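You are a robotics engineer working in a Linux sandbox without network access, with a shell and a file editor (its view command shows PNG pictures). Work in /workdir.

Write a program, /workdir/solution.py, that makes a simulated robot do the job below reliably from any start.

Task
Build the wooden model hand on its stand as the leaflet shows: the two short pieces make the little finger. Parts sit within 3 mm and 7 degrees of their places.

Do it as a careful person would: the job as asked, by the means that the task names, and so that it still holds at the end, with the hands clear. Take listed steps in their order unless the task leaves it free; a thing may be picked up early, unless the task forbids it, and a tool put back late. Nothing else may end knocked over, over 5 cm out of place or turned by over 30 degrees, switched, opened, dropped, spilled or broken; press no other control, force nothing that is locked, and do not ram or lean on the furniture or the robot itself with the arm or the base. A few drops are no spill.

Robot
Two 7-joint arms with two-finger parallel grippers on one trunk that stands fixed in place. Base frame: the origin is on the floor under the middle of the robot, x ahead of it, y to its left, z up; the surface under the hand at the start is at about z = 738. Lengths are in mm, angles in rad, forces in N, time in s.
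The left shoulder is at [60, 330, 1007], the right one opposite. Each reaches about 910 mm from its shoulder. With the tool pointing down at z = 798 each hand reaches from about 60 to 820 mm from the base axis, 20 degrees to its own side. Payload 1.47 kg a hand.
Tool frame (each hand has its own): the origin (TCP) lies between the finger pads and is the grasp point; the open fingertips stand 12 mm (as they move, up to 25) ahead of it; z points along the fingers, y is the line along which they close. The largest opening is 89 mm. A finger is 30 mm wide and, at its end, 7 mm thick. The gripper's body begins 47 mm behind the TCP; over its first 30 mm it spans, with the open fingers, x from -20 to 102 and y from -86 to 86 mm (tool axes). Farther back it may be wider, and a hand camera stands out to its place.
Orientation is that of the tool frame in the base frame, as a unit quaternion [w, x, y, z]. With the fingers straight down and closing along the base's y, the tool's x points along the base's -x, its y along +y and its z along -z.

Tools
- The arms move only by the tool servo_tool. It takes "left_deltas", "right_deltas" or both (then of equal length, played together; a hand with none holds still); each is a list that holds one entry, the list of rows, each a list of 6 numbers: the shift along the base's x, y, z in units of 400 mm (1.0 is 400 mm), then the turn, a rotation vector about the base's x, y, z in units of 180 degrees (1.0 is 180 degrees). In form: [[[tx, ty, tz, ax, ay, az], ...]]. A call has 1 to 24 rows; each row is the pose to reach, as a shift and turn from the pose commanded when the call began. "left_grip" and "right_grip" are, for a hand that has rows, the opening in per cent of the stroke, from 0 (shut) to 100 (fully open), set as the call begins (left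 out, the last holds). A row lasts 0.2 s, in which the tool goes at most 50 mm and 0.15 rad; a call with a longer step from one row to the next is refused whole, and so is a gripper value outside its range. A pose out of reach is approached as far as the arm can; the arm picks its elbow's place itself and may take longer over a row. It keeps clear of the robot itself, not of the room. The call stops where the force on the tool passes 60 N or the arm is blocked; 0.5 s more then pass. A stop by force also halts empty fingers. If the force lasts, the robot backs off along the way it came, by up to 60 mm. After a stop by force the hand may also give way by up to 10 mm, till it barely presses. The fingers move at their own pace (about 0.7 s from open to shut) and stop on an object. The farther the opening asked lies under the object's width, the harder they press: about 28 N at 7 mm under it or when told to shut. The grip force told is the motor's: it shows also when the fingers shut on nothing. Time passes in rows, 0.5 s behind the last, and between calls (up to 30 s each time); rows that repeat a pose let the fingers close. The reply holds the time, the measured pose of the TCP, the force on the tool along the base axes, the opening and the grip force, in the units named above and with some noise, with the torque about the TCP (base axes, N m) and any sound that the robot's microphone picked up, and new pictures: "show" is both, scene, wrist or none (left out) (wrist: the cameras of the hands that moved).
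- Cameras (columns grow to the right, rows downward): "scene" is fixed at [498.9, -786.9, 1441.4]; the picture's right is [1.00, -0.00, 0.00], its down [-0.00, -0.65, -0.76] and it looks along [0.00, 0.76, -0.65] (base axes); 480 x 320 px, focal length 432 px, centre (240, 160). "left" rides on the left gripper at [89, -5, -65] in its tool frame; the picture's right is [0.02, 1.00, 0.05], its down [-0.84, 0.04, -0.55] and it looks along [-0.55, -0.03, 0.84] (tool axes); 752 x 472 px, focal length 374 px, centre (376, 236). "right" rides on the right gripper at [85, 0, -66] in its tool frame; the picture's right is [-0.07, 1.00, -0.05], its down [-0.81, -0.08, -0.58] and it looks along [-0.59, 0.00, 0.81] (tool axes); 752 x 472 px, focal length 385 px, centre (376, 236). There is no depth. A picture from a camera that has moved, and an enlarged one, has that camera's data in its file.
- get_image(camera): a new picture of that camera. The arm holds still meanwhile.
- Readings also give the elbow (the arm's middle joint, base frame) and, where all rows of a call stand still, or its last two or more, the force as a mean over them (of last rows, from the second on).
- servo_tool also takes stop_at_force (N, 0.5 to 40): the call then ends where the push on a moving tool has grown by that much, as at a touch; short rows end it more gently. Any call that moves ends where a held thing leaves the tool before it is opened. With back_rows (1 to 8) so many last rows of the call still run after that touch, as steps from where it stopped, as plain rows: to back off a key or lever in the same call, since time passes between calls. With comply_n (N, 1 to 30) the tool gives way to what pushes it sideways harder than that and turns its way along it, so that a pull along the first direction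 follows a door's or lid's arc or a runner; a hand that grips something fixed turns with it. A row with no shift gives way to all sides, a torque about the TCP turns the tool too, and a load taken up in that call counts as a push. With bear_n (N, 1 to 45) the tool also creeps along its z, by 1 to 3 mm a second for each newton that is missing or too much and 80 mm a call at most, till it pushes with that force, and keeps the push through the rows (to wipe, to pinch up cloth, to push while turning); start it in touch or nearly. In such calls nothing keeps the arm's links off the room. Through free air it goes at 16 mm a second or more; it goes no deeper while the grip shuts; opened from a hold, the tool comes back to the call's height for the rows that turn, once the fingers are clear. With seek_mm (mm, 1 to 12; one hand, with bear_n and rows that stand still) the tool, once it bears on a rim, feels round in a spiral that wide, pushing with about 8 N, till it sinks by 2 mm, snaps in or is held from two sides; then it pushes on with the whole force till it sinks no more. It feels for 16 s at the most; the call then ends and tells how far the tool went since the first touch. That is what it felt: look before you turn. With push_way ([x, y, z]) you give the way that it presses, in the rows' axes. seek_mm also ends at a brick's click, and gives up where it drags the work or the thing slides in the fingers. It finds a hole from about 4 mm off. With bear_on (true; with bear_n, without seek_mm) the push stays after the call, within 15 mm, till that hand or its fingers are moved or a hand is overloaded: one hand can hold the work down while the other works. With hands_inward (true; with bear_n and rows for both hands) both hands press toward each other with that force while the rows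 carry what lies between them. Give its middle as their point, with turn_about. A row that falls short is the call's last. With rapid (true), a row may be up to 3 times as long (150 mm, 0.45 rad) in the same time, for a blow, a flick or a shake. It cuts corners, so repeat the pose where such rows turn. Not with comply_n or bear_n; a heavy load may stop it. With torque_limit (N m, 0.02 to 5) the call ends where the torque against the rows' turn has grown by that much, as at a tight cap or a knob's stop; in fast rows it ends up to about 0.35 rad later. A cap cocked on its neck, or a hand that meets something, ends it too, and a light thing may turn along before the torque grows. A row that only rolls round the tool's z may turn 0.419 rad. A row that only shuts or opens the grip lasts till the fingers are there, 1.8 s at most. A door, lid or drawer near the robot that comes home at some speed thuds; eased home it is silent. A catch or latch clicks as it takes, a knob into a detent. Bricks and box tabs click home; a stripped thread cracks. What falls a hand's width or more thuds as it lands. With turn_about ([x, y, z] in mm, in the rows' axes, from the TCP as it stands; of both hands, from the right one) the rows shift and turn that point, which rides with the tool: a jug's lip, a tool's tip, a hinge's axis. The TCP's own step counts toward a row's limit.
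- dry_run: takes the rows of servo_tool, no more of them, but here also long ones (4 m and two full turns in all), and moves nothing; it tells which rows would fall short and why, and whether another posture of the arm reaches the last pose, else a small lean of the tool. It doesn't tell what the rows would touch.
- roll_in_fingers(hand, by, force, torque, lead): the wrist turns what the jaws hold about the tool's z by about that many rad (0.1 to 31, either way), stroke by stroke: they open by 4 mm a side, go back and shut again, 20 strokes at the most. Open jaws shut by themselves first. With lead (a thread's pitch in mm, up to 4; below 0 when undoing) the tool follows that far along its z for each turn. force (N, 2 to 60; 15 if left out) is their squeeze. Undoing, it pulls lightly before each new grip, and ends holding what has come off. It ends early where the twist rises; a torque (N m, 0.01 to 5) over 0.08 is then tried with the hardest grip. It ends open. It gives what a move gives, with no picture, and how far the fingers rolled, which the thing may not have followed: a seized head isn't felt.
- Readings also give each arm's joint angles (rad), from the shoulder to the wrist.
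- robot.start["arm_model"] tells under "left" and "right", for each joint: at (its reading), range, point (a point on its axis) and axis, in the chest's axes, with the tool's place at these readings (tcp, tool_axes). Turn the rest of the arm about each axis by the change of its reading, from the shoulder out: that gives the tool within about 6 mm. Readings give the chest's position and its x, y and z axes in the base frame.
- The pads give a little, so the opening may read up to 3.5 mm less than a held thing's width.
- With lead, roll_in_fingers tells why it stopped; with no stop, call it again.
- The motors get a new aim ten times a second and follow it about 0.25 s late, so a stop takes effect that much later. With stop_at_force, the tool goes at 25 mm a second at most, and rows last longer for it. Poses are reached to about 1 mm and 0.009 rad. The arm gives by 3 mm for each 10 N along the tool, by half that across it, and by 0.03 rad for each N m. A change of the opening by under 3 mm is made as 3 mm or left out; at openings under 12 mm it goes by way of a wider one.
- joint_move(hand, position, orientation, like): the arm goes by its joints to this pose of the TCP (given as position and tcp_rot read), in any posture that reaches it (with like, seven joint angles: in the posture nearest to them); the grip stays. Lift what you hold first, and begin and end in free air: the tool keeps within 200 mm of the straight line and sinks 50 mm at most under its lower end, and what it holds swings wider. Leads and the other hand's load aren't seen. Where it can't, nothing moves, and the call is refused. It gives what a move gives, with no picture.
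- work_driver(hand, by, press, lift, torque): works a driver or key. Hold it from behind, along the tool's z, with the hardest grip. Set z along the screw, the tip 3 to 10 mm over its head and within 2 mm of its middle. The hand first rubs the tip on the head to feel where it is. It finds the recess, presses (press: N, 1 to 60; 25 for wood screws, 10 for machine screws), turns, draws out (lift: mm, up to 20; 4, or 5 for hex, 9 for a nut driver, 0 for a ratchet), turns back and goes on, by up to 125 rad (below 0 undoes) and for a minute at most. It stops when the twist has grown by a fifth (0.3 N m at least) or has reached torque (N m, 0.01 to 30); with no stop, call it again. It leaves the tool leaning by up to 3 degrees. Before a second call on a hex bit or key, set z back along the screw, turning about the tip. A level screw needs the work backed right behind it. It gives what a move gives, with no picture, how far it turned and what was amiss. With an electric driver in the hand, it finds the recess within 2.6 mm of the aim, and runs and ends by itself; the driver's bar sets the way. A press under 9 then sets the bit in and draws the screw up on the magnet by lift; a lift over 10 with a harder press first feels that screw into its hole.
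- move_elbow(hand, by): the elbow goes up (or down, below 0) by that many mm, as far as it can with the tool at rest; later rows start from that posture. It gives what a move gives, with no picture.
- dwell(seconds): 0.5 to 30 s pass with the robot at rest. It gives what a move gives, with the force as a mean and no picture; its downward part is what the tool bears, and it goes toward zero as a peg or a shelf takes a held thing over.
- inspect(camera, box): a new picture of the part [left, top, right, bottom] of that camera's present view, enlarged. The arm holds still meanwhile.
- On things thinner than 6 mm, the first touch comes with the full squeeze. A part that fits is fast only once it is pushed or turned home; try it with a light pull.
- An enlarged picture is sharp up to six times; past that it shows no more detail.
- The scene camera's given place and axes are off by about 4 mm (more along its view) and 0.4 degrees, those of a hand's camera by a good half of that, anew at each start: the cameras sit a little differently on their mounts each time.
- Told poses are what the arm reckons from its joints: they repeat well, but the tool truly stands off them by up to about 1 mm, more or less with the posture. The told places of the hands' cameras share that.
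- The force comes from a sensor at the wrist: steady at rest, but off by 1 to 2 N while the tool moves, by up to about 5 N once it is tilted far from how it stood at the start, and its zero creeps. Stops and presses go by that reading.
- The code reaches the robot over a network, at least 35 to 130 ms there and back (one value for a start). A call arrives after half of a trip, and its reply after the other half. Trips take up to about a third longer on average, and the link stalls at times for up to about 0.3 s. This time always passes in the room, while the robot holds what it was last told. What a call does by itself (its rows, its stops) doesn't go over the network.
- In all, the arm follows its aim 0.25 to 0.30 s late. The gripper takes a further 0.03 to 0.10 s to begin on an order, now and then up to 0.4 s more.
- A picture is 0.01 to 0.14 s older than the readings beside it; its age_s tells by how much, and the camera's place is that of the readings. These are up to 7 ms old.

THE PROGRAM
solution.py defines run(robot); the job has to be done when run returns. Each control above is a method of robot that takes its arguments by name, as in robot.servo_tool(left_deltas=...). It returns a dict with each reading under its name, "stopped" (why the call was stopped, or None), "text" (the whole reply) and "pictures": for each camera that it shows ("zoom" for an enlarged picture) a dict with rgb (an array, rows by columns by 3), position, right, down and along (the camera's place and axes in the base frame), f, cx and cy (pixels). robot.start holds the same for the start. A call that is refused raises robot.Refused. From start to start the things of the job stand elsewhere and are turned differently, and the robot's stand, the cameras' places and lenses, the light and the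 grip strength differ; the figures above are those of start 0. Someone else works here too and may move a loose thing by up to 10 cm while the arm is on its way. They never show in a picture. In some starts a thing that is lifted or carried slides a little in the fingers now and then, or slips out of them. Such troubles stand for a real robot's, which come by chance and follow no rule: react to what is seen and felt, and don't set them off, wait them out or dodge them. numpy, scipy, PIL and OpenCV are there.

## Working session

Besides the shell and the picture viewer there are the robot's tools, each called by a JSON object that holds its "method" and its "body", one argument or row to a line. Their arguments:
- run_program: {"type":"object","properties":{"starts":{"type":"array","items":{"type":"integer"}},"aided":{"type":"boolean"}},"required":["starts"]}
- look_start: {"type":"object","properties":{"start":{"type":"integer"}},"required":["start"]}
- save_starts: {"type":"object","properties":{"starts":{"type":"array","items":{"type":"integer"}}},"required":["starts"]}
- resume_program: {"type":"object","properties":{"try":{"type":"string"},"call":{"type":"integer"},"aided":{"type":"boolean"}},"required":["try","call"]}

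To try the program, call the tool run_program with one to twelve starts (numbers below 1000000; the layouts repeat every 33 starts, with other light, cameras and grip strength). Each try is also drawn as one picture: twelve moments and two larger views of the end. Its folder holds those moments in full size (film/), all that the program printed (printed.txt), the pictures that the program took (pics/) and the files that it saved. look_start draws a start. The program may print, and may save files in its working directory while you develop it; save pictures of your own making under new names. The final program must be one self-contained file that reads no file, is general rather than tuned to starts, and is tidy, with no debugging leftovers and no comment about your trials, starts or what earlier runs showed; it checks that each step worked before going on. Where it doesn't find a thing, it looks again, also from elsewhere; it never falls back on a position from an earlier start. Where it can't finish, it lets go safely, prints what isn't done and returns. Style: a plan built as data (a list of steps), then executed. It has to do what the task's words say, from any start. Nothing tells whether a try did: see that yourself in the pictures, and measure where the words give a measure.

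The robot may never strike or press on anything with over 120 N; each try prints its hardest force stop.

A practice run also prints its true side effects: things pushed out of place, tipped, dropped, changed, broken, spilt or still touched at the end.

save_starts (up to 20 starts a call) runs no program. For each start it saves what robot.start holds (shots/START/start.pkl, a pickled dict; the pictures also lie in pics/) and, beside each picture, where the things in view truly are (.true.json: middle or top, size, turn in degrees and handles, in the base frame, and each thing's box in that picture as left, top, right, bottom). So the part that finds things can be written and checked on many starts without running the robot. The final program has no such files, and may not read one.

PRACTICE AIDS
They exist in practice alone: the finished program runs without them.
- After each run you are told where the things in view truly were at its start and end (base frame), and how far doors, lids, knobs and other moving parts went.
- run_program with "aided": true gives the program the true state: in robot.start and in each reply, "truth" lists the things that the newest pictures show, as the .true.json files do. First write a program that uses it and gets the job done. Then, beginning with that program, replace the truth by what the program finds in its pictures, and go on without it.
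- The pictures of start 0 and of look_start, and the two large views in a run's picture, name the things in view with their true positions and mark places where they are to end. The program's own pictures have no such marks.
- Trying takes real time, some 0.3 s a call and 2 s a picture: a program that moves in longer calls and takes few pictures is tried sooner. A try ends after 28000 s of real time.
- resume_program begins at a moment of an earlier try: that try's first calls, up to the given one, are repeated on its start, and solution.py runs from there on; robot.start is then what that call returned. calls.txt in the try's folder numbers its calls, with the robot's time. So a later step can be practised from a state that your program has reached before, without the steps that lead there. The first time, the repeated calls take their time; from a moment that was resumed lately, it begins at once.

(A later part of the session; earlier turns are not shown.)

```bash
cd /workdir && cat src/[a-h]_*.py > /tmp/clean.py && cmp /tmp/clean.py solution.py && echo same && wc solution.py && python3 -m py_compile solution.py && grep -n -i -E "open\(|pickle|trace|fault|debug|start [0-9]|\.save|imwrite" solution.py | head -30
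```

```text
same
  2152  12733 105177 solution.py
54:    """The pose turned about a point (its origin by default) and moved, in base axes."""
190:    some = np.random.default_rng(0).permutation
580:Grip = namedtuple("Grip", "cost tool width dip", defaults=[5.5])
1162:Place = namedtuple("Place", "cost pose up lift lying", defaults=[LIFT, False])
1267:            return bulge < 170 and sunk < 35 and all(map(clear, np.random.default_rng(0).permutation(way)))
1664:        if max((votes[votes != 0].mean() for votes in shown if np.mean(votes != 0) > 0.6), default=1) > -0.2:
1833:        ways.sort(key=lambda way: min((np.linalg.norm(middle + way - spot) for spot in self.spots), default=0))
```

{"method": "run_program", "body": {
  "starts": [500,501,502,503,504,505,506,507,508,509,510]
}}

```text
start 500: the program ran to its end; ended at 574 s after 374 calls; force stops 0; side effects: none; picture: runs/034_start500/film.png
truly, at the start (base frame, mm): wrist stand middle [769.0, 13.0, 769.0], turned -52.0 degrees; wooden palm middle [614.0, -113.0, 786.0], turned 153.0 degrees; long finger joint middle [503.0, 190.0, 762.0], turned -150.0 degrees; long fingertip middle [440.0, 126.0, 763.0], turned -80.0 degrees; long finger joint middle [676.0, -28.0, 762.0], turned -23.0 degrees; long fingertip middle [570.0, 276.0, 763.0], turned -29.0 degrees; long finger joint middle [667.0, 222.0, 762.0], turned 49.0 degrees; long fingertip middle [753.0, 146.0, 763.0], turned 144.0 degrees; short finger joint middle [585.0, 170.0, 768.0], turned -123.0 degrees; short fingertip middle [611.0, 297.0, 756.0], turned -100.0 degrees; thick thumb middle [669.0, -179.0, 766.0], turned 14.0 degrees; peg board middle [549.0, 100.0, 748.0], turned -51.0 degrees
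truly, at the end (base frame, mm): wrist stand middle [769.0, 13.0, 769.0], turned -52.0 degrees; wooden palm middle [774.0, 7.0, 831.0], turned 127.0 degrees; long finger joint middle [763.0, 22.0, 886.0], turned 142.0 degrees; long fingertip middle [789.0, -13.0, 921.0], turned -58.0 degrees; long finger joint middle [776.0, 4.0, 890.0], turned -45.0 degrees; long fingertip middle [763.0, 22.0, 922.0], turned -112.0 degrees; long finger joint middle [789.0, -13.0, 885.0], turned 42.0 degrees; long fingertip middle [777.0, 5.0, 926.0], turned 106.0 degrees; short finger joint middle [750.0, 39.0, 874.0], turned -161.0 degrees; short fingertip middle [750.0, 39.0, 897.0], turned -154.0 degrees; thick thumb middle [810.0, -40.0, 842.0], turned 49.0 degrees; door lever middle [618.0, 753.0, 1019.0], turned to -0.0 degrees (shut 0.0, open 40.0); light switch rocker middle [900.0, 450.0, 1191.0], turned to 7.0 degrees (shut -7.0, open 7.0)
truly, parts that move: door lever turns from 0 (shut) to 40 (open) degrees: -0 at the start, -0 to -0 on the way, -0 at the end; light switch rocker turns from -7 (shut) to 7 (open) degrees: 7 at the start, 7 to 7 on the way, 7 at the end
The hand is built.

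start 501: the program ran to its end; ended at 537 s after 395 calls; force stops 0; side effects: none; picture: runs/034_start501/film.png
truly, at the start (base frame, mm): wrist stand middle [613.0, 169.0, 781.0], turned -23.0 degrees; wooden palm middle [755.0, -25.0, 797.0], turned 89.0 degrees; long finger joint middle [757.0, 184.0, 773.0], turned -163.0 degrees; long fingertip middle [474.0, 115.0, 774.0], turned -109.0 degrees; long finger joint middle [631.0, 326.0, 773.0], turned -109.0 degrees; long fingertip middle [424.0, 173.0, 774.0], turned -21.0 degrees; long finger joint middle [723.0, 144.0, 773.0], turned -99.0 degrees; long fingertip middle [761.0, 238.0, 774.0], turned 47.0 degrees; short finger joint middle [367.0, 144.0, 767.0], turned 27.0 degrees; short fingertip middle [469.0, 370.0, 768.0], turned 101.0 degrees; thick thumb middle [792.0, 129.0, 778.0], turned 84.0 degrees; peg board middle [495.0, 276.0, 759.0], turned -51.0 degrees
truly, at the end (base frame, mm): wrist stand middle [613.0, 169.0, 781.0], turned -23.0 degrees; wooden palm middle [607.0, 172.0, 843.0], turned -23.0 degrees; long finger joint middle [604.0, 173.0, 902.0], turned -170.0 degrees; long fingertip middle [583.0, 181.0, 933.0], turned -101.0 degrees; long finger joint middle [583.0, 182.0, 897.0], turned -131.0 degrees; long fingertip middle [604.0, 173.0, 938.0], turned -13.0 degrees; long finger joint middle [624.0, 165.0, 898.0], turned -104.0 degrees; long fingertip middle [624.0, 165.0, 934.0], turned 24.0 degrees; short finger joint middle [644.0, 157.0, 886.0], turned 34.0 degrees; short fingertip middle [644.0, 157.0, 910.0], turned 80.0 degrees; thick thumb middle [552.0, 195.0, 854.0], turned -141.0 degrees; peg board middle [495.0, 276.0, 759.0],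 turned -51.0 degrees; light switch rocker middle [779.0, 624.0, 1202.0], turned to 7.0 degrees (shut -7.0, open 7.0); door lever middle [463.0, 890.0, 1030.0], turned to -0.0 degrees (shut 0.0, open 40.0); leaflet middle [792.0, 414.0, 886.0], turned -25.0 degrees
truly, parts that move: light switch rocker turns from -7 (shut) to 7 (open) degrees: 7 at the start, 7 to 7 on the way, 7 at the end; door lever turns from 0 (shut) to 40 (open) degrees: -0 at the start, -0 to -0 on the way, -0 at the end
The hand is built.

start 502: the program ran to its end; ended at 988 s after 612 calls; force stops 0; side effects: none; picture: runs/034_start502/film.png
truly, at the start (base frame, mm): wrist stand middle [624.0, 70.0, 768.0], turned -33.0 degrees; wooden palm middle [842.0, 26.0, 783.0], turned -50.0 degrees; long finger joint middle [487.0, -44.0, 761.0], turned 115.0 degrees; long fingertip middle [478.0, 36.0, 762.0], turned 167.0 degrees; long finger joint middle [463.0, 170.0, 772.0], turned 98.0 degrees; long fingertip middle [584.0, -26.0, 762.0], turned 20.0 degrees; long finger joint middle [648.0, -28.0, 761.0], turned 34.0 degrees; long fingertip middle [722.0, 102.0, 762.0], turned -125.0 degrees; short finger joint middle [526.0, -91.0, 755.0], turned -5.0 degrees; short fingertip middle [541.0, 270.0, 756.0], turned 176.0 degrees; thick thumb middle [769.0, -183.0, 765.0], turned -19.0 degrees; peg board middle [418.0, 131.0, 747.0], turned -29.0 degrees; leaflet middle [783.0, 265.0, 862.0], turned -34.0 degrees
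truly, at the end (base frame, mm): wrist stand middle [624.0, 70.0, 768.0], turned -33.0 degrees; wooden palm middle [618.0, 74.0, 827.0], turned -33.0 degrees; long finger joint middle [598.0, 86.0, 878.0], turned 128.0 degrees; long fingertip middle [616.0, 76.0, 917.0], turned 163.0 degrees; long finger joint middle [633.0, 64.0, 879.0], turned -136.0 degrees; long fingertip middle [633.0, 64.0, 913.0], turned 18.0 degrees; long finger joint middle [616.0, 75.0, 883.0], turned 2.0 degrees; long fingertip middle [598.0, 86.0, 912.0], turned -177.0 degrees; short finger joint middle [650.0, 53.0, 868.0], turned 8.0 degrees; short fingertip middle [650.0, 53.0, 890.0], turned 159.0 degrees; thick thumb middle [571.0, 104.0, 837.0], turned -21.0 degrees; light switch rocker middle [767.0, 507.0, 1191.0], turned to 7.0 degrees (shut -7.0, open 7.0); door lever middle [461.0, 784.0, 1019.0], turned to -0.0 degrees (shut 0.0, open 40.0)
truly, parts that move: door lever turns from 0 (shut) to 40 (open) degrees: -0 at the start, -0 to -0 on the way, -0 at the end; light switch rocker turns from -7 (shut) to 7 (open) degrees: 7 at the start, 7 to 7 on the way, 7 at the end
middle finger's joint: the long joint is no longer in the fingers
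ring finger's joint: the long tip is no longer in the fingers
ring finger's joint: the long joint had to be pushed into the open
The hand is built.

start 503: the program ran to its end; ended at 1257 s after 474 calls; force stops 0; side effects: none; picture: runs/034_start503/film.png
truly, at the start (base frame, mm): wrist stand middle [660.0, -107.0, 774.0], turned -62.0 degrees; wooden palm middle [756.0, -295.0, 790.0], turned 5.0 degrees; long finger joint middle [506.0, -30.0, 767.0], turned 146.0 degrees; long fingertip middle [538.0, -108.0, 768.0], turned -131.0 degrees; long finger joint middle [440.0, -141.0, 767.0], turned -160.0 degrees; long fingertip middle [600.0, -180.0, 768.0], turned 32.0 degrees; long finger joint middle [514.0, 69.0, 778.0], turned -161.0 degrees; long fingertip middle [520.0, 140.0, 768.0], turned 106.0 degrees; short finger joint middle [578.0, 175.0, 762.0], turned 87.0 degrees; short fingertip middle [552.0, -289.0, 762.0], turned 166.0 degrees; thick thumb middle [607.0, -234.0, 771.0], turned 155.0 degrees; peg board middle [448.0, 22.0, 754.0], turned -46.0 degrees; peep sight middle [700.0, -444.0, 766.0], turned 22.0 degrees; grooved post middle [796.0, -406.0, 828.0], turned -35.0 degrees; grooved post middle [832.0, -355.0, 828.0], turned -35.0 degrees; leaflet middle [809.0, 134.0, 876.0], turned -54.0 degrees
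truly, at the end (base frame, mm): wrist stand middle [660.0, -107.0, 774.0], turned -62.0 degrees; wooden palm middle [678.0, -408.0, 759.0], turned -95.0 degrees; long finger joint middle [506.0, -30.0, 767.0], turned 146.0 degrees; long fingertip middle [538.0, -108.0, 768.0], turned -131.0 degrees; long finger joint middle [440.0, -141.0, 767.0], turned -160.0 degrees; long fingertip middle [600.0, -180.0, 768.0], turned 32.0 degrees; long finger joint middle [514.0, 69.0, 778.0], turned -161.0 degrees; long fingertip middle [520.0, 140.0, 768.0], turned 106.0 degrees; short finger joint middle [578.0, 175.0, 762.0], turned 87.0 degrees; short fingertip middle [552.0, -289.0, 762.0], turned 166.0 degrees; thick thumb middle [607.0, -234.0, 771.0], turned 155.0 degrees; door lever middle [664.0, 654.0, 1026.0], turned to -0.0 degrees (shut 0.0, open 40.0)
truly, parts that move: door lever turns from 0 (shut) to 40 (open) degrees: -0 at the start, -0 to -0 on the way, -0 at the end
palm: the palm is no longer in the fingers
palm: no grip on the palm is in reach
palm: no grip on the palm is in reach
palm: no grip on the palm is in reach
palm: no grip on the palm is in reach
palm: no grip on the palm is in reach
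palm: no grip on the palm is in reach
palm: no grip on the palm is in reach
palm: no grip on the palm is in reach
palm: no grip on the palm is in reach
palm: no grip on the palm is in reach
palm: no grip on the palm is in reach
palm: no grip on the palm is in reach
palm: no grip on the palm is in reach
palm: no grip on the palm is in reach
Not done: palm, thumb, index finger's joint, middle finger's joint, ring finger's joint, little finger's joint, index finger's tip, middle finger's tip, ring finger's tip, little finger's tip

start 504: the program ran to its end; ended at 588 s after 396 calls; force stops 0; side effects: none; picture: runs/034_start504/film.png
truly, at the start (base frame, mm): wrist stand middle [596.0, 461.0, 764.0], turned -105.0 degrees; wooden palm middle [732.0, 466.0, 781.0], turned 78.0 degrees; long finger joint middle [328.0, 505.0, 756.0], turned 178.0 degrees; long fingertip middle [429.0, 485.0, 770.0], turned 46.0 degrees; long finger joint middle [552.0, 256.0, 756.0], turned 117.0 degrees; long fingertip middle [616.0, 353.0, 757.0], turned -175.0 degrees; long finger joint middle [357.0, 276.0, 756.0], turned 15.0 degrees; long fingertip middle [311.0, 472.0, 757.0], turned 121.0 degrees; short finger joint middle [478.0, 334.0, 750.0], turned -77.0 degrees; short fingertip middle [425.0, 349.0, 739.0], turned -111.0 degrees; thick thumb middle [819.0, 514.0, 761.0], turned 135.0 degrees; peg board middle [375.0, 439.0, 742.0], turned -23.0 degrees; leaflet middle [571.0, 683.0, 867.0], turned -10.0 degrees; peep sight middle [854.0, 155.0, 755.0], turned 21.0 degrees
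truly, at the end (base frame, mm): wrist stand middle [596.0, 462.0, 764.0], turned -105.0 degrees; wooden palm middle [594.0, 454.0, 828.0], turned 74.0 degrees; long finger joint middle [600.0, 472.0, 884.0], turned -17.0 degrees; long fingertip middle [588.0, 429.0, 920.0], turned 90.0 degrees; long finger joint middle [588.0, 429.0, 883.0], turned -148.0 degrees; long fingertip middle [600.0, 472.0, 921.0], turned 4.0 degrees; long finger joint middle [594.0, 451.0, 889.0], turned -177.0 degrees; long fingertip middle [594.0, 450.0, 926.0], turned 60.0 degrees; short finger joint middle [606.0, 494.0, 872.0], turned 0.0 degrees; short fingertip middle [606.0, 494.0, 896.0], turned 88.0 degrees; thick thumb middle [578.0, 395.0, 839.0], turned 115.0 degrees; peg board middle [375.0, 439.0, 742.0], turned -23.0 degrees; leaflet middle [571.0, 683.0, 867.0], turned -10.0 degrees; light switch rocker middle [488.0, 874.0, 1185.0], turned to 7.0 degrees (shut -7.0, open 7.0)
truly, parts that move: light switch rocker turns from -7 (shut) to 7 (open) degrees: 7 at the start, 7 to 7 on the way, 7 at the end; door lever turns from 0 (shut) to 40 (open) degrees: -0 at the start, -0 to -0 on the way, -0 at the end
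The hand is built.

start 505: the program ran to its end; ended at 515 s after 357 calls; force stops 0; side effects: none; picture: runs/034_start505/film.png
truly, at the start (base frame, mm): wrist stand middle [620.0, 113.0, 775.0], turned -38.0 degrees; wooden palm middle [686.0, 24.0, 791.0], turned -139.0 degrees; long finger joint middle [589.0, -50.0, 768.0], turned -7.0 degrees; long fingertip middle [549.0, 79.0, 768.0], turned 16.0 degrees; long finger joint middle [484.0, 249.0, 779.0], turned -156.0 degrees; long fingertip middle [570.0, 273.0, 768.0], turned -105.0 degrees; long finger joint middle [502.0, 65.0, 768.0], turned 76.0 degrees; long fingertip middle [798.0, 123.0, 768.0], turned -126.0 degrees; short finger joint middle [506.0, 189.0, 773.0], turned 18.0 degrees; short fingertip middle [458.0, 21.0, 762.0], turned 54.0 degrees; thick thumb middle [556.0, -92.0, 772.0], turned 78.0 degrees; peg board middle [480.0, 249.0, 754.0], turned -28.0 degrees; leaflet middle [812.0, 338.0, 874.0], turned -38.0 degrees
truly, at the end (base frame, mm): wrist stand middle [620.0, 113.0, 775.0], turned -38.0 degrees; wooden palm middle [627.0, 108.0, 836.0], turned 142.0 degrees; long finger joint middle [646.0, 93.0, 888.0], turned -15.0 degrees; long fingertip middle [646.0, 93.0, 923.0], turned 53.0 degrees; long finger joint middle [613.0, 120.0, 889.0], turned -178.0 degrees; long fingertip middle [629.0, 106.0, 928.0], turned -144.0 degrees; long finger joint middle [629.0, 106.0, 893.0], turned 68.0 degrees; long fingertip middle [613.0, 120.0, 924.0], turned -135.0 degrees; short finger joint middle [596.0, 132.0, 878.0], turned -157.0 degrees; short fingertip middle [596.0, 132.0, 901.0], turned 67.0 degrees; thick thumb middle [673.0, 72.0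, 847.0], turned 62.0 degrees; light switch rocker middle [810.0, 544.0, 1197.0], turned to 7.0 degrees (shut -7.0, open 7.0); peg board middle [480.0, 249.0, 754.0], turned -28.0 degrees; door lever middle [531.0, 849.0, 1025.0], turned to -0.0 degrees (shut 0.0, open 40.0)
truly, parts that move: light switch rocker turns from -7 (shut) to 7 (open) degrees: 7 at the start, 7 to 7 on the way, 7 at the end; door lever turns from 0 (shut) to 40 (open) degrees: -0 at the start, -0 to -0 on the way, -0 at the end
The hand is built.

start 506: the program ran to its end; ended at 548 s after 367 calls; force stops 0; side effects: none; picture: runs/034_start506/film.png
truly, at the start (base frame, mm): wrist stand middle [631.0, -46.0, 780.0], turned -119.0 degrees; wooden palm middle [785.0, -271.0, 796.0], turned 24.0 degrees; long finger joint middle [710.0, -136.0, 773.0], turned 30.0 degrees; long fingertip middle [600.0, -162.0, 774.0], turned -116.0 degrees; long finger joint middle [479.0, 17.0, 784.0], turned -162.0 degrees; long fingertip middle [529.0, 162.0, 774.0], turned 171.0 degrees; long finger joint middle [476.0, -138.0, 773.0], turned -97.0 degrees; long fingertip middle [401.0, 73.0, 774.0], turned -127.0 degrees; short finger joint middle [530.0, 16.0, 778.0], turned 13.0 degrees; short fingertip middle [597.0, -237.0, 767.0], turned 113.0 degrees; thick thumb middle [701.0, -181.0, 777.0], turned 135.0 degrees; peg board middle [524.0, 35.0, 759.0], turned -58.0 degrees
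truly, at the end (base frame, mm): wrist stand middle [631.0, -46.0, 780.0], turned -119.0 degrees; wooden palm middle [628.0, -52.0, 840.0], turned 60.0 degrees; long finger joint middle [615.0, -73.0, 893.0], turned 75.0 degrees; long fingertip middle [637.0, -36.0, 928.0], turned -103.0 degrees; long finger joint middle [636.0, -36.0, 893.0], turned -147.0 degrees; long fingertip middle [615.0, -73.0, 927.0], turned 172.0 degrees; long finger joint middle [626.0, -55.0, 897.0], turned -47.0 degrees; long fingertip middle [626.0, -55.0, 932.0], turned -111.0 degrees; short finger joint middle [647.0, -18.0, 882.0], turned 45.0 degrees; short fingertip middle [647.0, -18.0, 905.0], turned 53.0 degrees; thick thumb middle [599.0, -102.0, 851.0], turned 163.0 degrees; door lever middle [674.0, 666.0, 1031.0], turned to -0.0 degrees (shut 0.0, open 40.0)
truly, parts that move: door lever turns from 0 (shut) to 40 (open) degrees: -0 at the start, -0 to -0 on the way, -0 at the end
The hand is built.

start 507: the program ran to its end; ended at 565 s after 353 calls; force stops 0; side effects: none; picture: runs/034_start507/film.png
truly, at the start (base frame, mm): wrist stand middle [361.0, -129.0, 768.0], turned -70.0 degrees; wooden palm middle [545.0, -34.0, 783.0], turned -133.0 degrees; long finger joint middle [502.0, 188.0, 760.0], turned 111.0 degrees; long fingertip middle [623.0, 54.0, 746.0], turned 103.0 degrees; long finger joint middle [411.0, 71.0, 772.0], turned 162.0 degrees; long fingertip middle [368.0, 90.0, 761.0], turned 119.0 degrees; long finger joint middle [369.0, -24.0, 760.0], turned -32.0 degrees; long fingertip middle [327.0, 91.0, 761.0], turned 72.0 degrees; short finger joint middle [506.0, 106.0, 766.0], turned -59.0 degrees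; short fingertip middle [511.0, -112.0, 755.0], turned 139.0 degrees; thick thumb middle [504.0, -159.0, 765.0], turned 136.0 degrees; grooved post middle [463.0, -382.0, 820.0], turned -110.0 degrees; peg board middle [492.0, 83.0, 747.0], turned -81.0 degrees; grooved post middle [521.0, -403.0, 820.0], turned -110.0 degrees; post holder middle [521.0, -403.0, 748.0], turned -110.0 degrees; peep sight middle [360.0, -457.0, 758.0], turned -70.0 degrees
truly, at the end (base frame, mm): wrist stand middle [361.0, -129.0, 768.0], turned -70.0 degrees; wooden palm middle [359.0, -123.0, 827.0], turned -70.0 degrees; long finger joint middle [351.0, -100.0, 879.0], turned 57.0 degrees; long fingertip middle [351.0, -100.0, 914.0], turned -67.0 degrees; long finger joint middle [358.0, -120.0, 884.0], turned 167.0 degrees; long fingertip middle [366.0, -139.0, 915.0], turned -11.0 degrees; long finger joint middle [366.0, -139.0, 880.0], turned -102.0 degrees; long fingertip middle [358.0, -120.0, 919.0], turned 35.0 degrees; short finger joint middle [373.0, -158.0, 869.0], turned -161.0 degrees; short fingertip middle [373.0, -158.0, 891.0], turned 37.0 degrees; thick thumb middle [339.0, -69.0, 838.0], turned -147.0 degrees; grooved post middle [463.0, -382.0, 820.0], turned -110.0 degrees; grooved post middle [521.0, -403.0, 820.0], turned -110.0 degrees; post holder middle [521.0, -403.0, 748.0], turned -110.0 degrees; sight stem middle [579.0, -424.0, 769.0], turned -110.0 degrees; peep sight middle [360.0, -457.0, 758.0], turned -70.0 degrees
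The hand is built.

start 508: the program ran to its end; ended at 587 s after 374 calls; force stops 0; side effects: none; picture: runs/034_start508/film.png
truly, at the start (base frame, mm): wrist stand middle [687.0, -68.0, 778.0], turned -103.0 degrees; wooden palm middle [653.0, -279.0, 795.0], turned 115.0 degrees; long finger joint middle [643.0, -163.0, 770.0], turned 134.0 degrees; long fingertip middle [509.0, -74.0, 771.0], turned -44.0 degrees; long finger joint middle [506.0, -14.0, 770.0], turned -24.0 degrees; long fingertip middle [528.0, 84.0, 784.0], turned 141.0 degrees; long finger joint middle [441.0, 28.0, 770.0], turned 147.0 degrees; long fingertip middle [597.0, -114.0, 771.0], turned 120.0 degrees; short finger joint middle [605.0, 214.0, 776.0], turned 163.0 degrees; short fingertip middle [559.0, 246.0, 764.0], turned 50.0 degrees; thick thumb middle [488.0, -120.0, 775.0], turned 62.0 degrees; peep sight middle [673.0, -382.0, 766.0], turned 25.0 degrees; peg board middle [538.0, 135.0, 755.0], turned -53.0 degrees; grooved post middle [828.0, -365.0, 828.0], turned -46.0 degrees; grooved post middle [873.0, -322.0, 828.0], turned -46.0 degrees; post holder middle [873.0, -322.0, 756.0], turned -46.0 degrees
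truly, at the end (base frame, mm): wrist stand middle [687.0, -68.0, 778.0], turned -103.0 degrees; wooden palm middle [689.0, -60.0, 844.0], turned -103.0 degrees; long finger joint middle [685.0, -79.0, 902.0], turned -165.0 degrees; long fingertip middle [696.0, -34.0, 939.0], turned -57.0 degrees; long finger joint middle [695.0, -34.0, 901.0], turned -51.0 degrees; long fingertip middle [685.0, -79.0, 940.0], turned -158.0 degrees; long finger joint middle [690.0, -57.0, 907.0], turned -152.0 degrees; long fingertip middle [691.0, -57.0, 945.0], turned -163.0 degrees; short finger joint middle [679.0, -102.0, 890.0], turned -167.0 degrees; short fingertip middle [679.0, -102.0, 914.0], turned 127.0 degrees; thick thumb middle [704.0, 2.0, 856.0], turned 79.0 degrees; door lever middle [745.0, 718.0, 1026.0], turned to -0.0 degrees (shut 0.0, open 40.0); peep sight middle [673.0, -382.0, 766.0], turned 25.0 degrees
truly, parts that move: door lever turns from 0 (shut) to 40 (open) degrees: -0 at the start, -0 to -0 on the way, -0 at the end
The hand is built.

start 509: the program ran to its end; ended at 515 s after 362 calls; force stops 0; side effects: none; picture: runs/034_start509/film.png
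truly, at the start (base frame, mm): wrist stand middle [602.0, -104.0, 778.0], turned -65.0 degrees; wooden palm middle [531.0, -272.0, 795.0], turned 2.0 degrees; long finger joint middle [392.0, 8.0, 770.0], turned -159.0 degrees; long fingertip middle [450.0, -155.0, 771.0], turned -20.0 degrees; long finger joint middle [703.0, -178.0, 770.0], turned 9.0 degrees; long fingertip middle [436.0, 41.0, 771.0], turned -13.0 degrees; long finger joint middle [343.0, -5.0, 770.0], turned 68.0 degrees; long fingertip middle [500.0, -102.0, 771.0], turned -18.0 degrees; short finger joint middle [699.0, -254.0, 763.0], turned 117.0 degrees; short fingertip middle [642.0, -364.0, 764.0], turned 22.0 degrees; thick thumb middle [553.0, -29.0, 787.0], turned -162.0 degrees; peg board middle [527.0, 7.0, 755.0], turned -56.0 degrees; grooved post middle [727.0, -427.0, 827.0], turned -95.0 degrees; grooved post middle [789.0, -433.0, 827.0], turned -95.0 degrees
truly, at the end (base frame, mm): wrist stand middle [602.0, -104.0, 778.0], turned -65.0 degrees; wooden palm middle [599.0, -97.0, 844.0], turned -65.0 degrees; long finger joint middle [587.0, -72.0, 902.0], turned -178.0 degrees; long fingertip middle [607.0, -115.0, 941.0], turned -114.0 degrees; long finger joint middle [607.0, -115.0, 903.0], turned -85.0 degrees; long fingertip middle [587.0, -72.0, 940.0], turned -108.0 degrees; long finger joint middle [597.0, -94.0, 907.0], turned 34.0 degrees; long fingertip middle [598.0, -94.0, 945.0], turned -38.0 degrees; short finger joint middle [616.0, -136.0, 890.0], turned 51.0 degrees; short fingertip middle [616.0, -135.0, 915.0], turned -44.0 degrees; thick thumb middle [572.0, -39.0, 856.0], turned -176.0 degrees; door lever middle [717.0, 604.0, 1025.0], turned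 to -0.0 degrees (shut 0.0, open 40.0); grooved post middle [727.0, -427.0, 827.0], turned -95.0 degrees; door middle [557.0, 844.0, 1004.0], turned to 0.0 degrees (shut 0.0, open 100.0)
truly, parts that move: door lever turns from 0 (shut) to 40 (open) degrees: -0 at the start, -0 to -0 on the way, -0 at the end; door turns from 0 (shut) to 100 (open) degrees: 0 at the start, 0 to 0 on the way, 0 at the end
The hand is built.

start 510: the program ran to its end; ended at 687 s after 428 calls; force stops 0; side effects: none; picture: runs/034_start510/film.png
truly, at the start (base frame, mm): wrist stand middle [621.0, -79.0, 775.0], turned 69.0 degrees; wooden palm middle [705.0, -276.0, 791.0], turned -118.0 degrees; long finger joint middle [520.0, -234.0, 767.0], turned -59.0 degrees; long fingertip middle [528.0, -28.0, 768.0], turned 122.0 degrees; long finger joint middle [476.0, -83.0, 767.0], turned 152.0 degrees; long fingertip middle [367.0, 11.0, 768.0], turned 140.0 degrees; long finger joint middle [695.0, 16.0, 767.0], turned 38.0 degrees; long fingertip middle [407.0, 54.0, 768.0], turned -133.0 degrees; short finger joint middle [584.0, 221.0, 761.0], turned -101.0 degrees; short fingertip middle [440.0, -46.0, 761.0], turned 42.0 degrees; thick thumb middle [713.0, -64.0, 771.0], turned 173.0 degrees; peg board middle [524.0, 94.0, 753.0], turned 114.0 degrees
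truly, at the end (base frame, mm): wrist stand middle [622.0, -79.0, 775.0], turned 69.0 degrees; wooden palm middle [624.0, -72.0, 838.0], turned -109.0 degrees; long finger joint middle [633.0, -48.0, 893.0], turned -94.0 degrees; long fingertip middle [633.0, -47.0, 930.0], turned 118.0 degrees; long finger joint middle [625.0, -69.0, 898.0], turned -4.0 degrees; long fingertip middle [625.0, -69.0, 935.0], turned -14.0 degrees; long finger joint middle [618.0, -90.0, 894.0], turned 151.0 degrees; long fingertip middle [618.0, -90.0, 931.0], turned 73.0 degrees; short finger joint middle [611.0, -111.0, 882.0], turned -75.0 degrees; short fingertip middle [611.0, -110.0, 906.0], turned -96.0 degrees; thick thumb middle [644.0, -15.0, 850.0], turned 128.0 degrees; door lever middle [746.0, 670.0, 1024.0], turned to -0.0 degrees (shut 0.0, open 40.0); peep sight middle [691.0, -463.0, 764.0], turned -64.0 degrees
truly, parts that move: door lever turns from 0 (shut) to 40 (open) degrees: -0 at the start, -0 to -0 on the way, -0 at the end
middle finger's joint: the long joint is no longer in the fingers
The hand is built.
```

View /workdir/runs/034_start503/film.png

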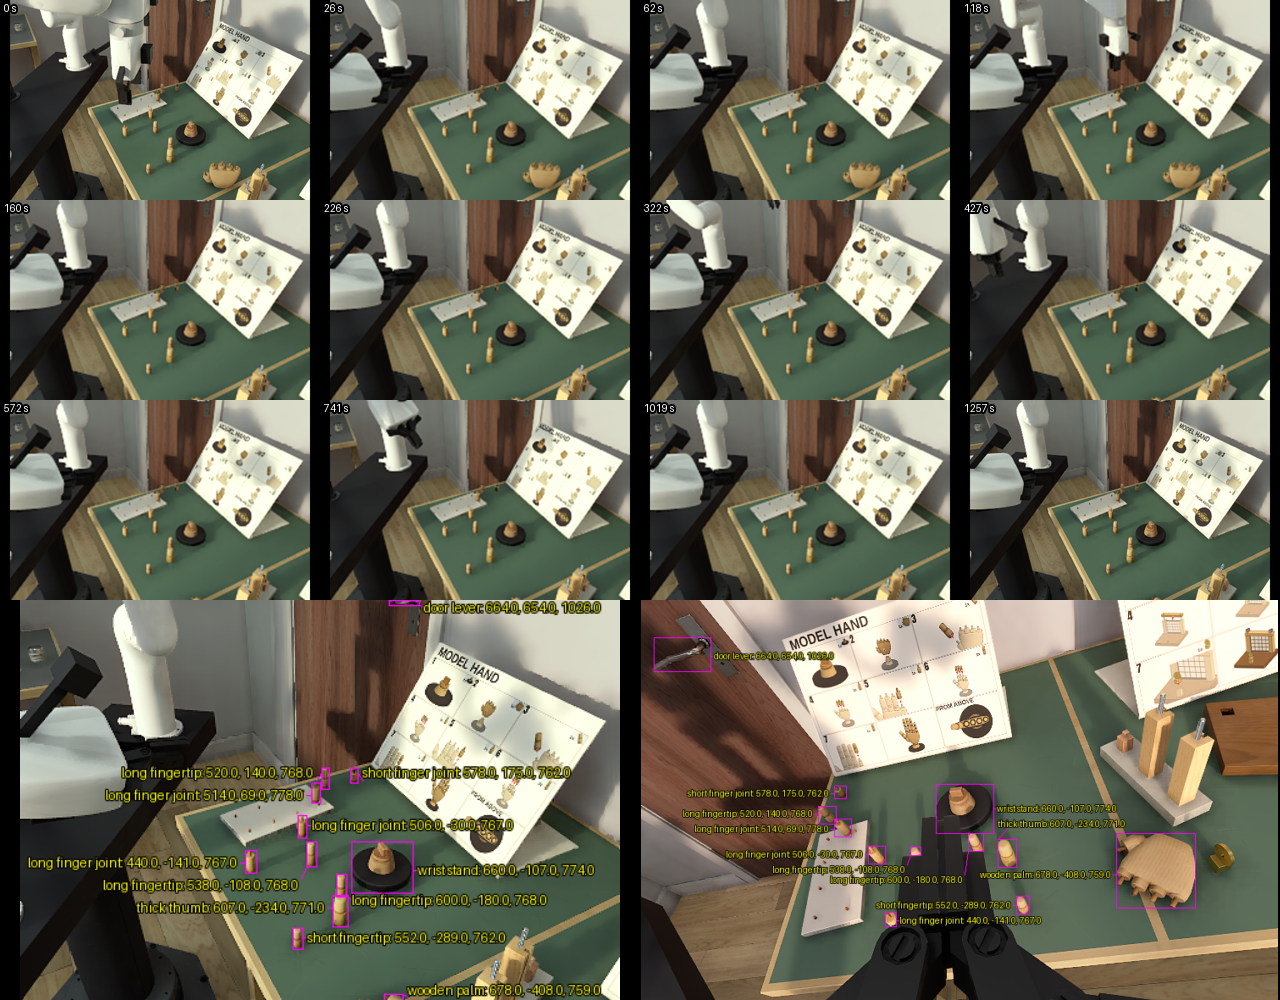

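```bash
cd /workdir && ls runs/034_start503 runs/034_start503/pics | head -80; head -90 runs/034_start503/calls.txt | cut -c1-220
```

```text
runs/034_start503:
calls.txt
film
film.png
pics
printed.txt
solution.py

runs/034_start503/pics:
000_left.json
000_left.png
000_right.json
000_right.png
000_scene.json
000_scene.png
009_left.json
009_left.png
010_right.json
010_right.png
013_left.json
013_left.png
017_left.json
017_left.png
019_left.json
019_left.png
026_right.json
026_right.png
028_right.json
028_right.png
030_right.json
030_right.png
033_right.json
033_right.png
035_right.json
035_right.png
037_right.json
037_right.png
041_zoom.json
041_zoom.png
044_zoom.json
044_zoom.png
046_zoom.json
046_zoom.png
050_zoom.json
050_zoom.png
054_zoom.json
054_zoom.png
058_zoom.json
058_zoom.png
063_zoom.json
063_zoom.png
065_zoom.json
065_zoom.png
066_zoom.json
066_zoom.png
069_zoom.json
069_zoom.png
070_zoom.json
070_zoom.png
071_zoom.json
071_zoom.png
072_zoom.json
072_zoom.png
076_left.json
076_left.png
077_right.json
077_right.png
078_zoom.json
078_zoom.png
079_zoom.json
079_zoom.png
080_zoom.json
080_zoom.png
084_zoom.json
084_zoom.png
090_left.json
090_left.png
091_right.json
091_right.png
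094_left.json
1 2.2 s servo_tool
2 4.1 s servo_tool
3 5.5 s servo_tool
4 7.3 s servo_tool
5 10.0 s joint_move
6 13.6 s joint_move
7 13.7 s get_image
8 13.8 s get_image
9 15.9 s joint_move
10 18.5 s joint_move
11 18.6 s get_image
12 20.6 s joint_move
13 22.1 s joint_move
14 22.2 s get_image
15 24.2 s joint_move
16 24.3 s get_image
17 26.1 s joint_move
18 27.4 s joint_move
19 29.3 s joint_move
20 31.7 s joint_move
21 31.8 s get_image
22 33.9 s joint_move
23 34.0 s get_image
24 36.0 s joint_move
25 36.1 s get_image
26 38.1 s joint_move
27 38.1 s get_image
28 39.8 s joint_move
29 39.9 s get_image
30 43.0 s joint_move
31 43.1 s get_image
32 49.9 s joint_move
33 53.3 s joint_move
34 53.4 s inspect
35 56.2 s joint_move
36 56.3 s inspect
37 59.1 s joint_move
38 59.2 s inspect
39 61.8 s joint_move
40 65.1 s joint_move
41 65.2 s inspect
42 68.7 s joint_move
43 70.8 s joint_move
44 70.9 s inspect
45 73.6 s joint_move
46 75.9 s joint_move
47 76.0 s inspect
48 83.3 s joint_move
49 117.6 s joint_move
50 117.7 s inspect
51 121.5 s joint_move
52 121.6 s inspect
53 121.7 s inspect
54 125.0 s joint_move
55 125.0 s inspect
56 125.2 s inspect
57 125.3 s inspect
58 125.4 s inspect
59 143.8 s servo_tool
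60 146.7 s joint_move
61 146.8 s get_image
62 146.9 s get_image
63 147.0 s inspect
64 147.1 s inspect
65 147.2 s inspect
66 148.3 s servo_tool
67 152.2 s servo_tool
68 152.2 s inspect
69 153.7 s servo_tool
70 156.2 s servo_tool
71 157.5 s servo_tool
72 160.3 s joint_move
73 160.4 s get_image
74 160.5 s get_image
75 162.7 s joint_move
76 165.5 s joint_move
77 165.6 s get_image
78 167.1 s joint_move
79 167.2 s get_image
80 169.2 s joint_move
81 169.3 s get_image
82 171.9 s joint_move
83 173.6 s joint_move
84 175.5 s joint_move
85 178.6 s joint_move
86 178.7 s get_image
87 180.9 s joint_move
88 181.0 s get_image
89 183.4 s joint_move
90 183.5 s get_image
```

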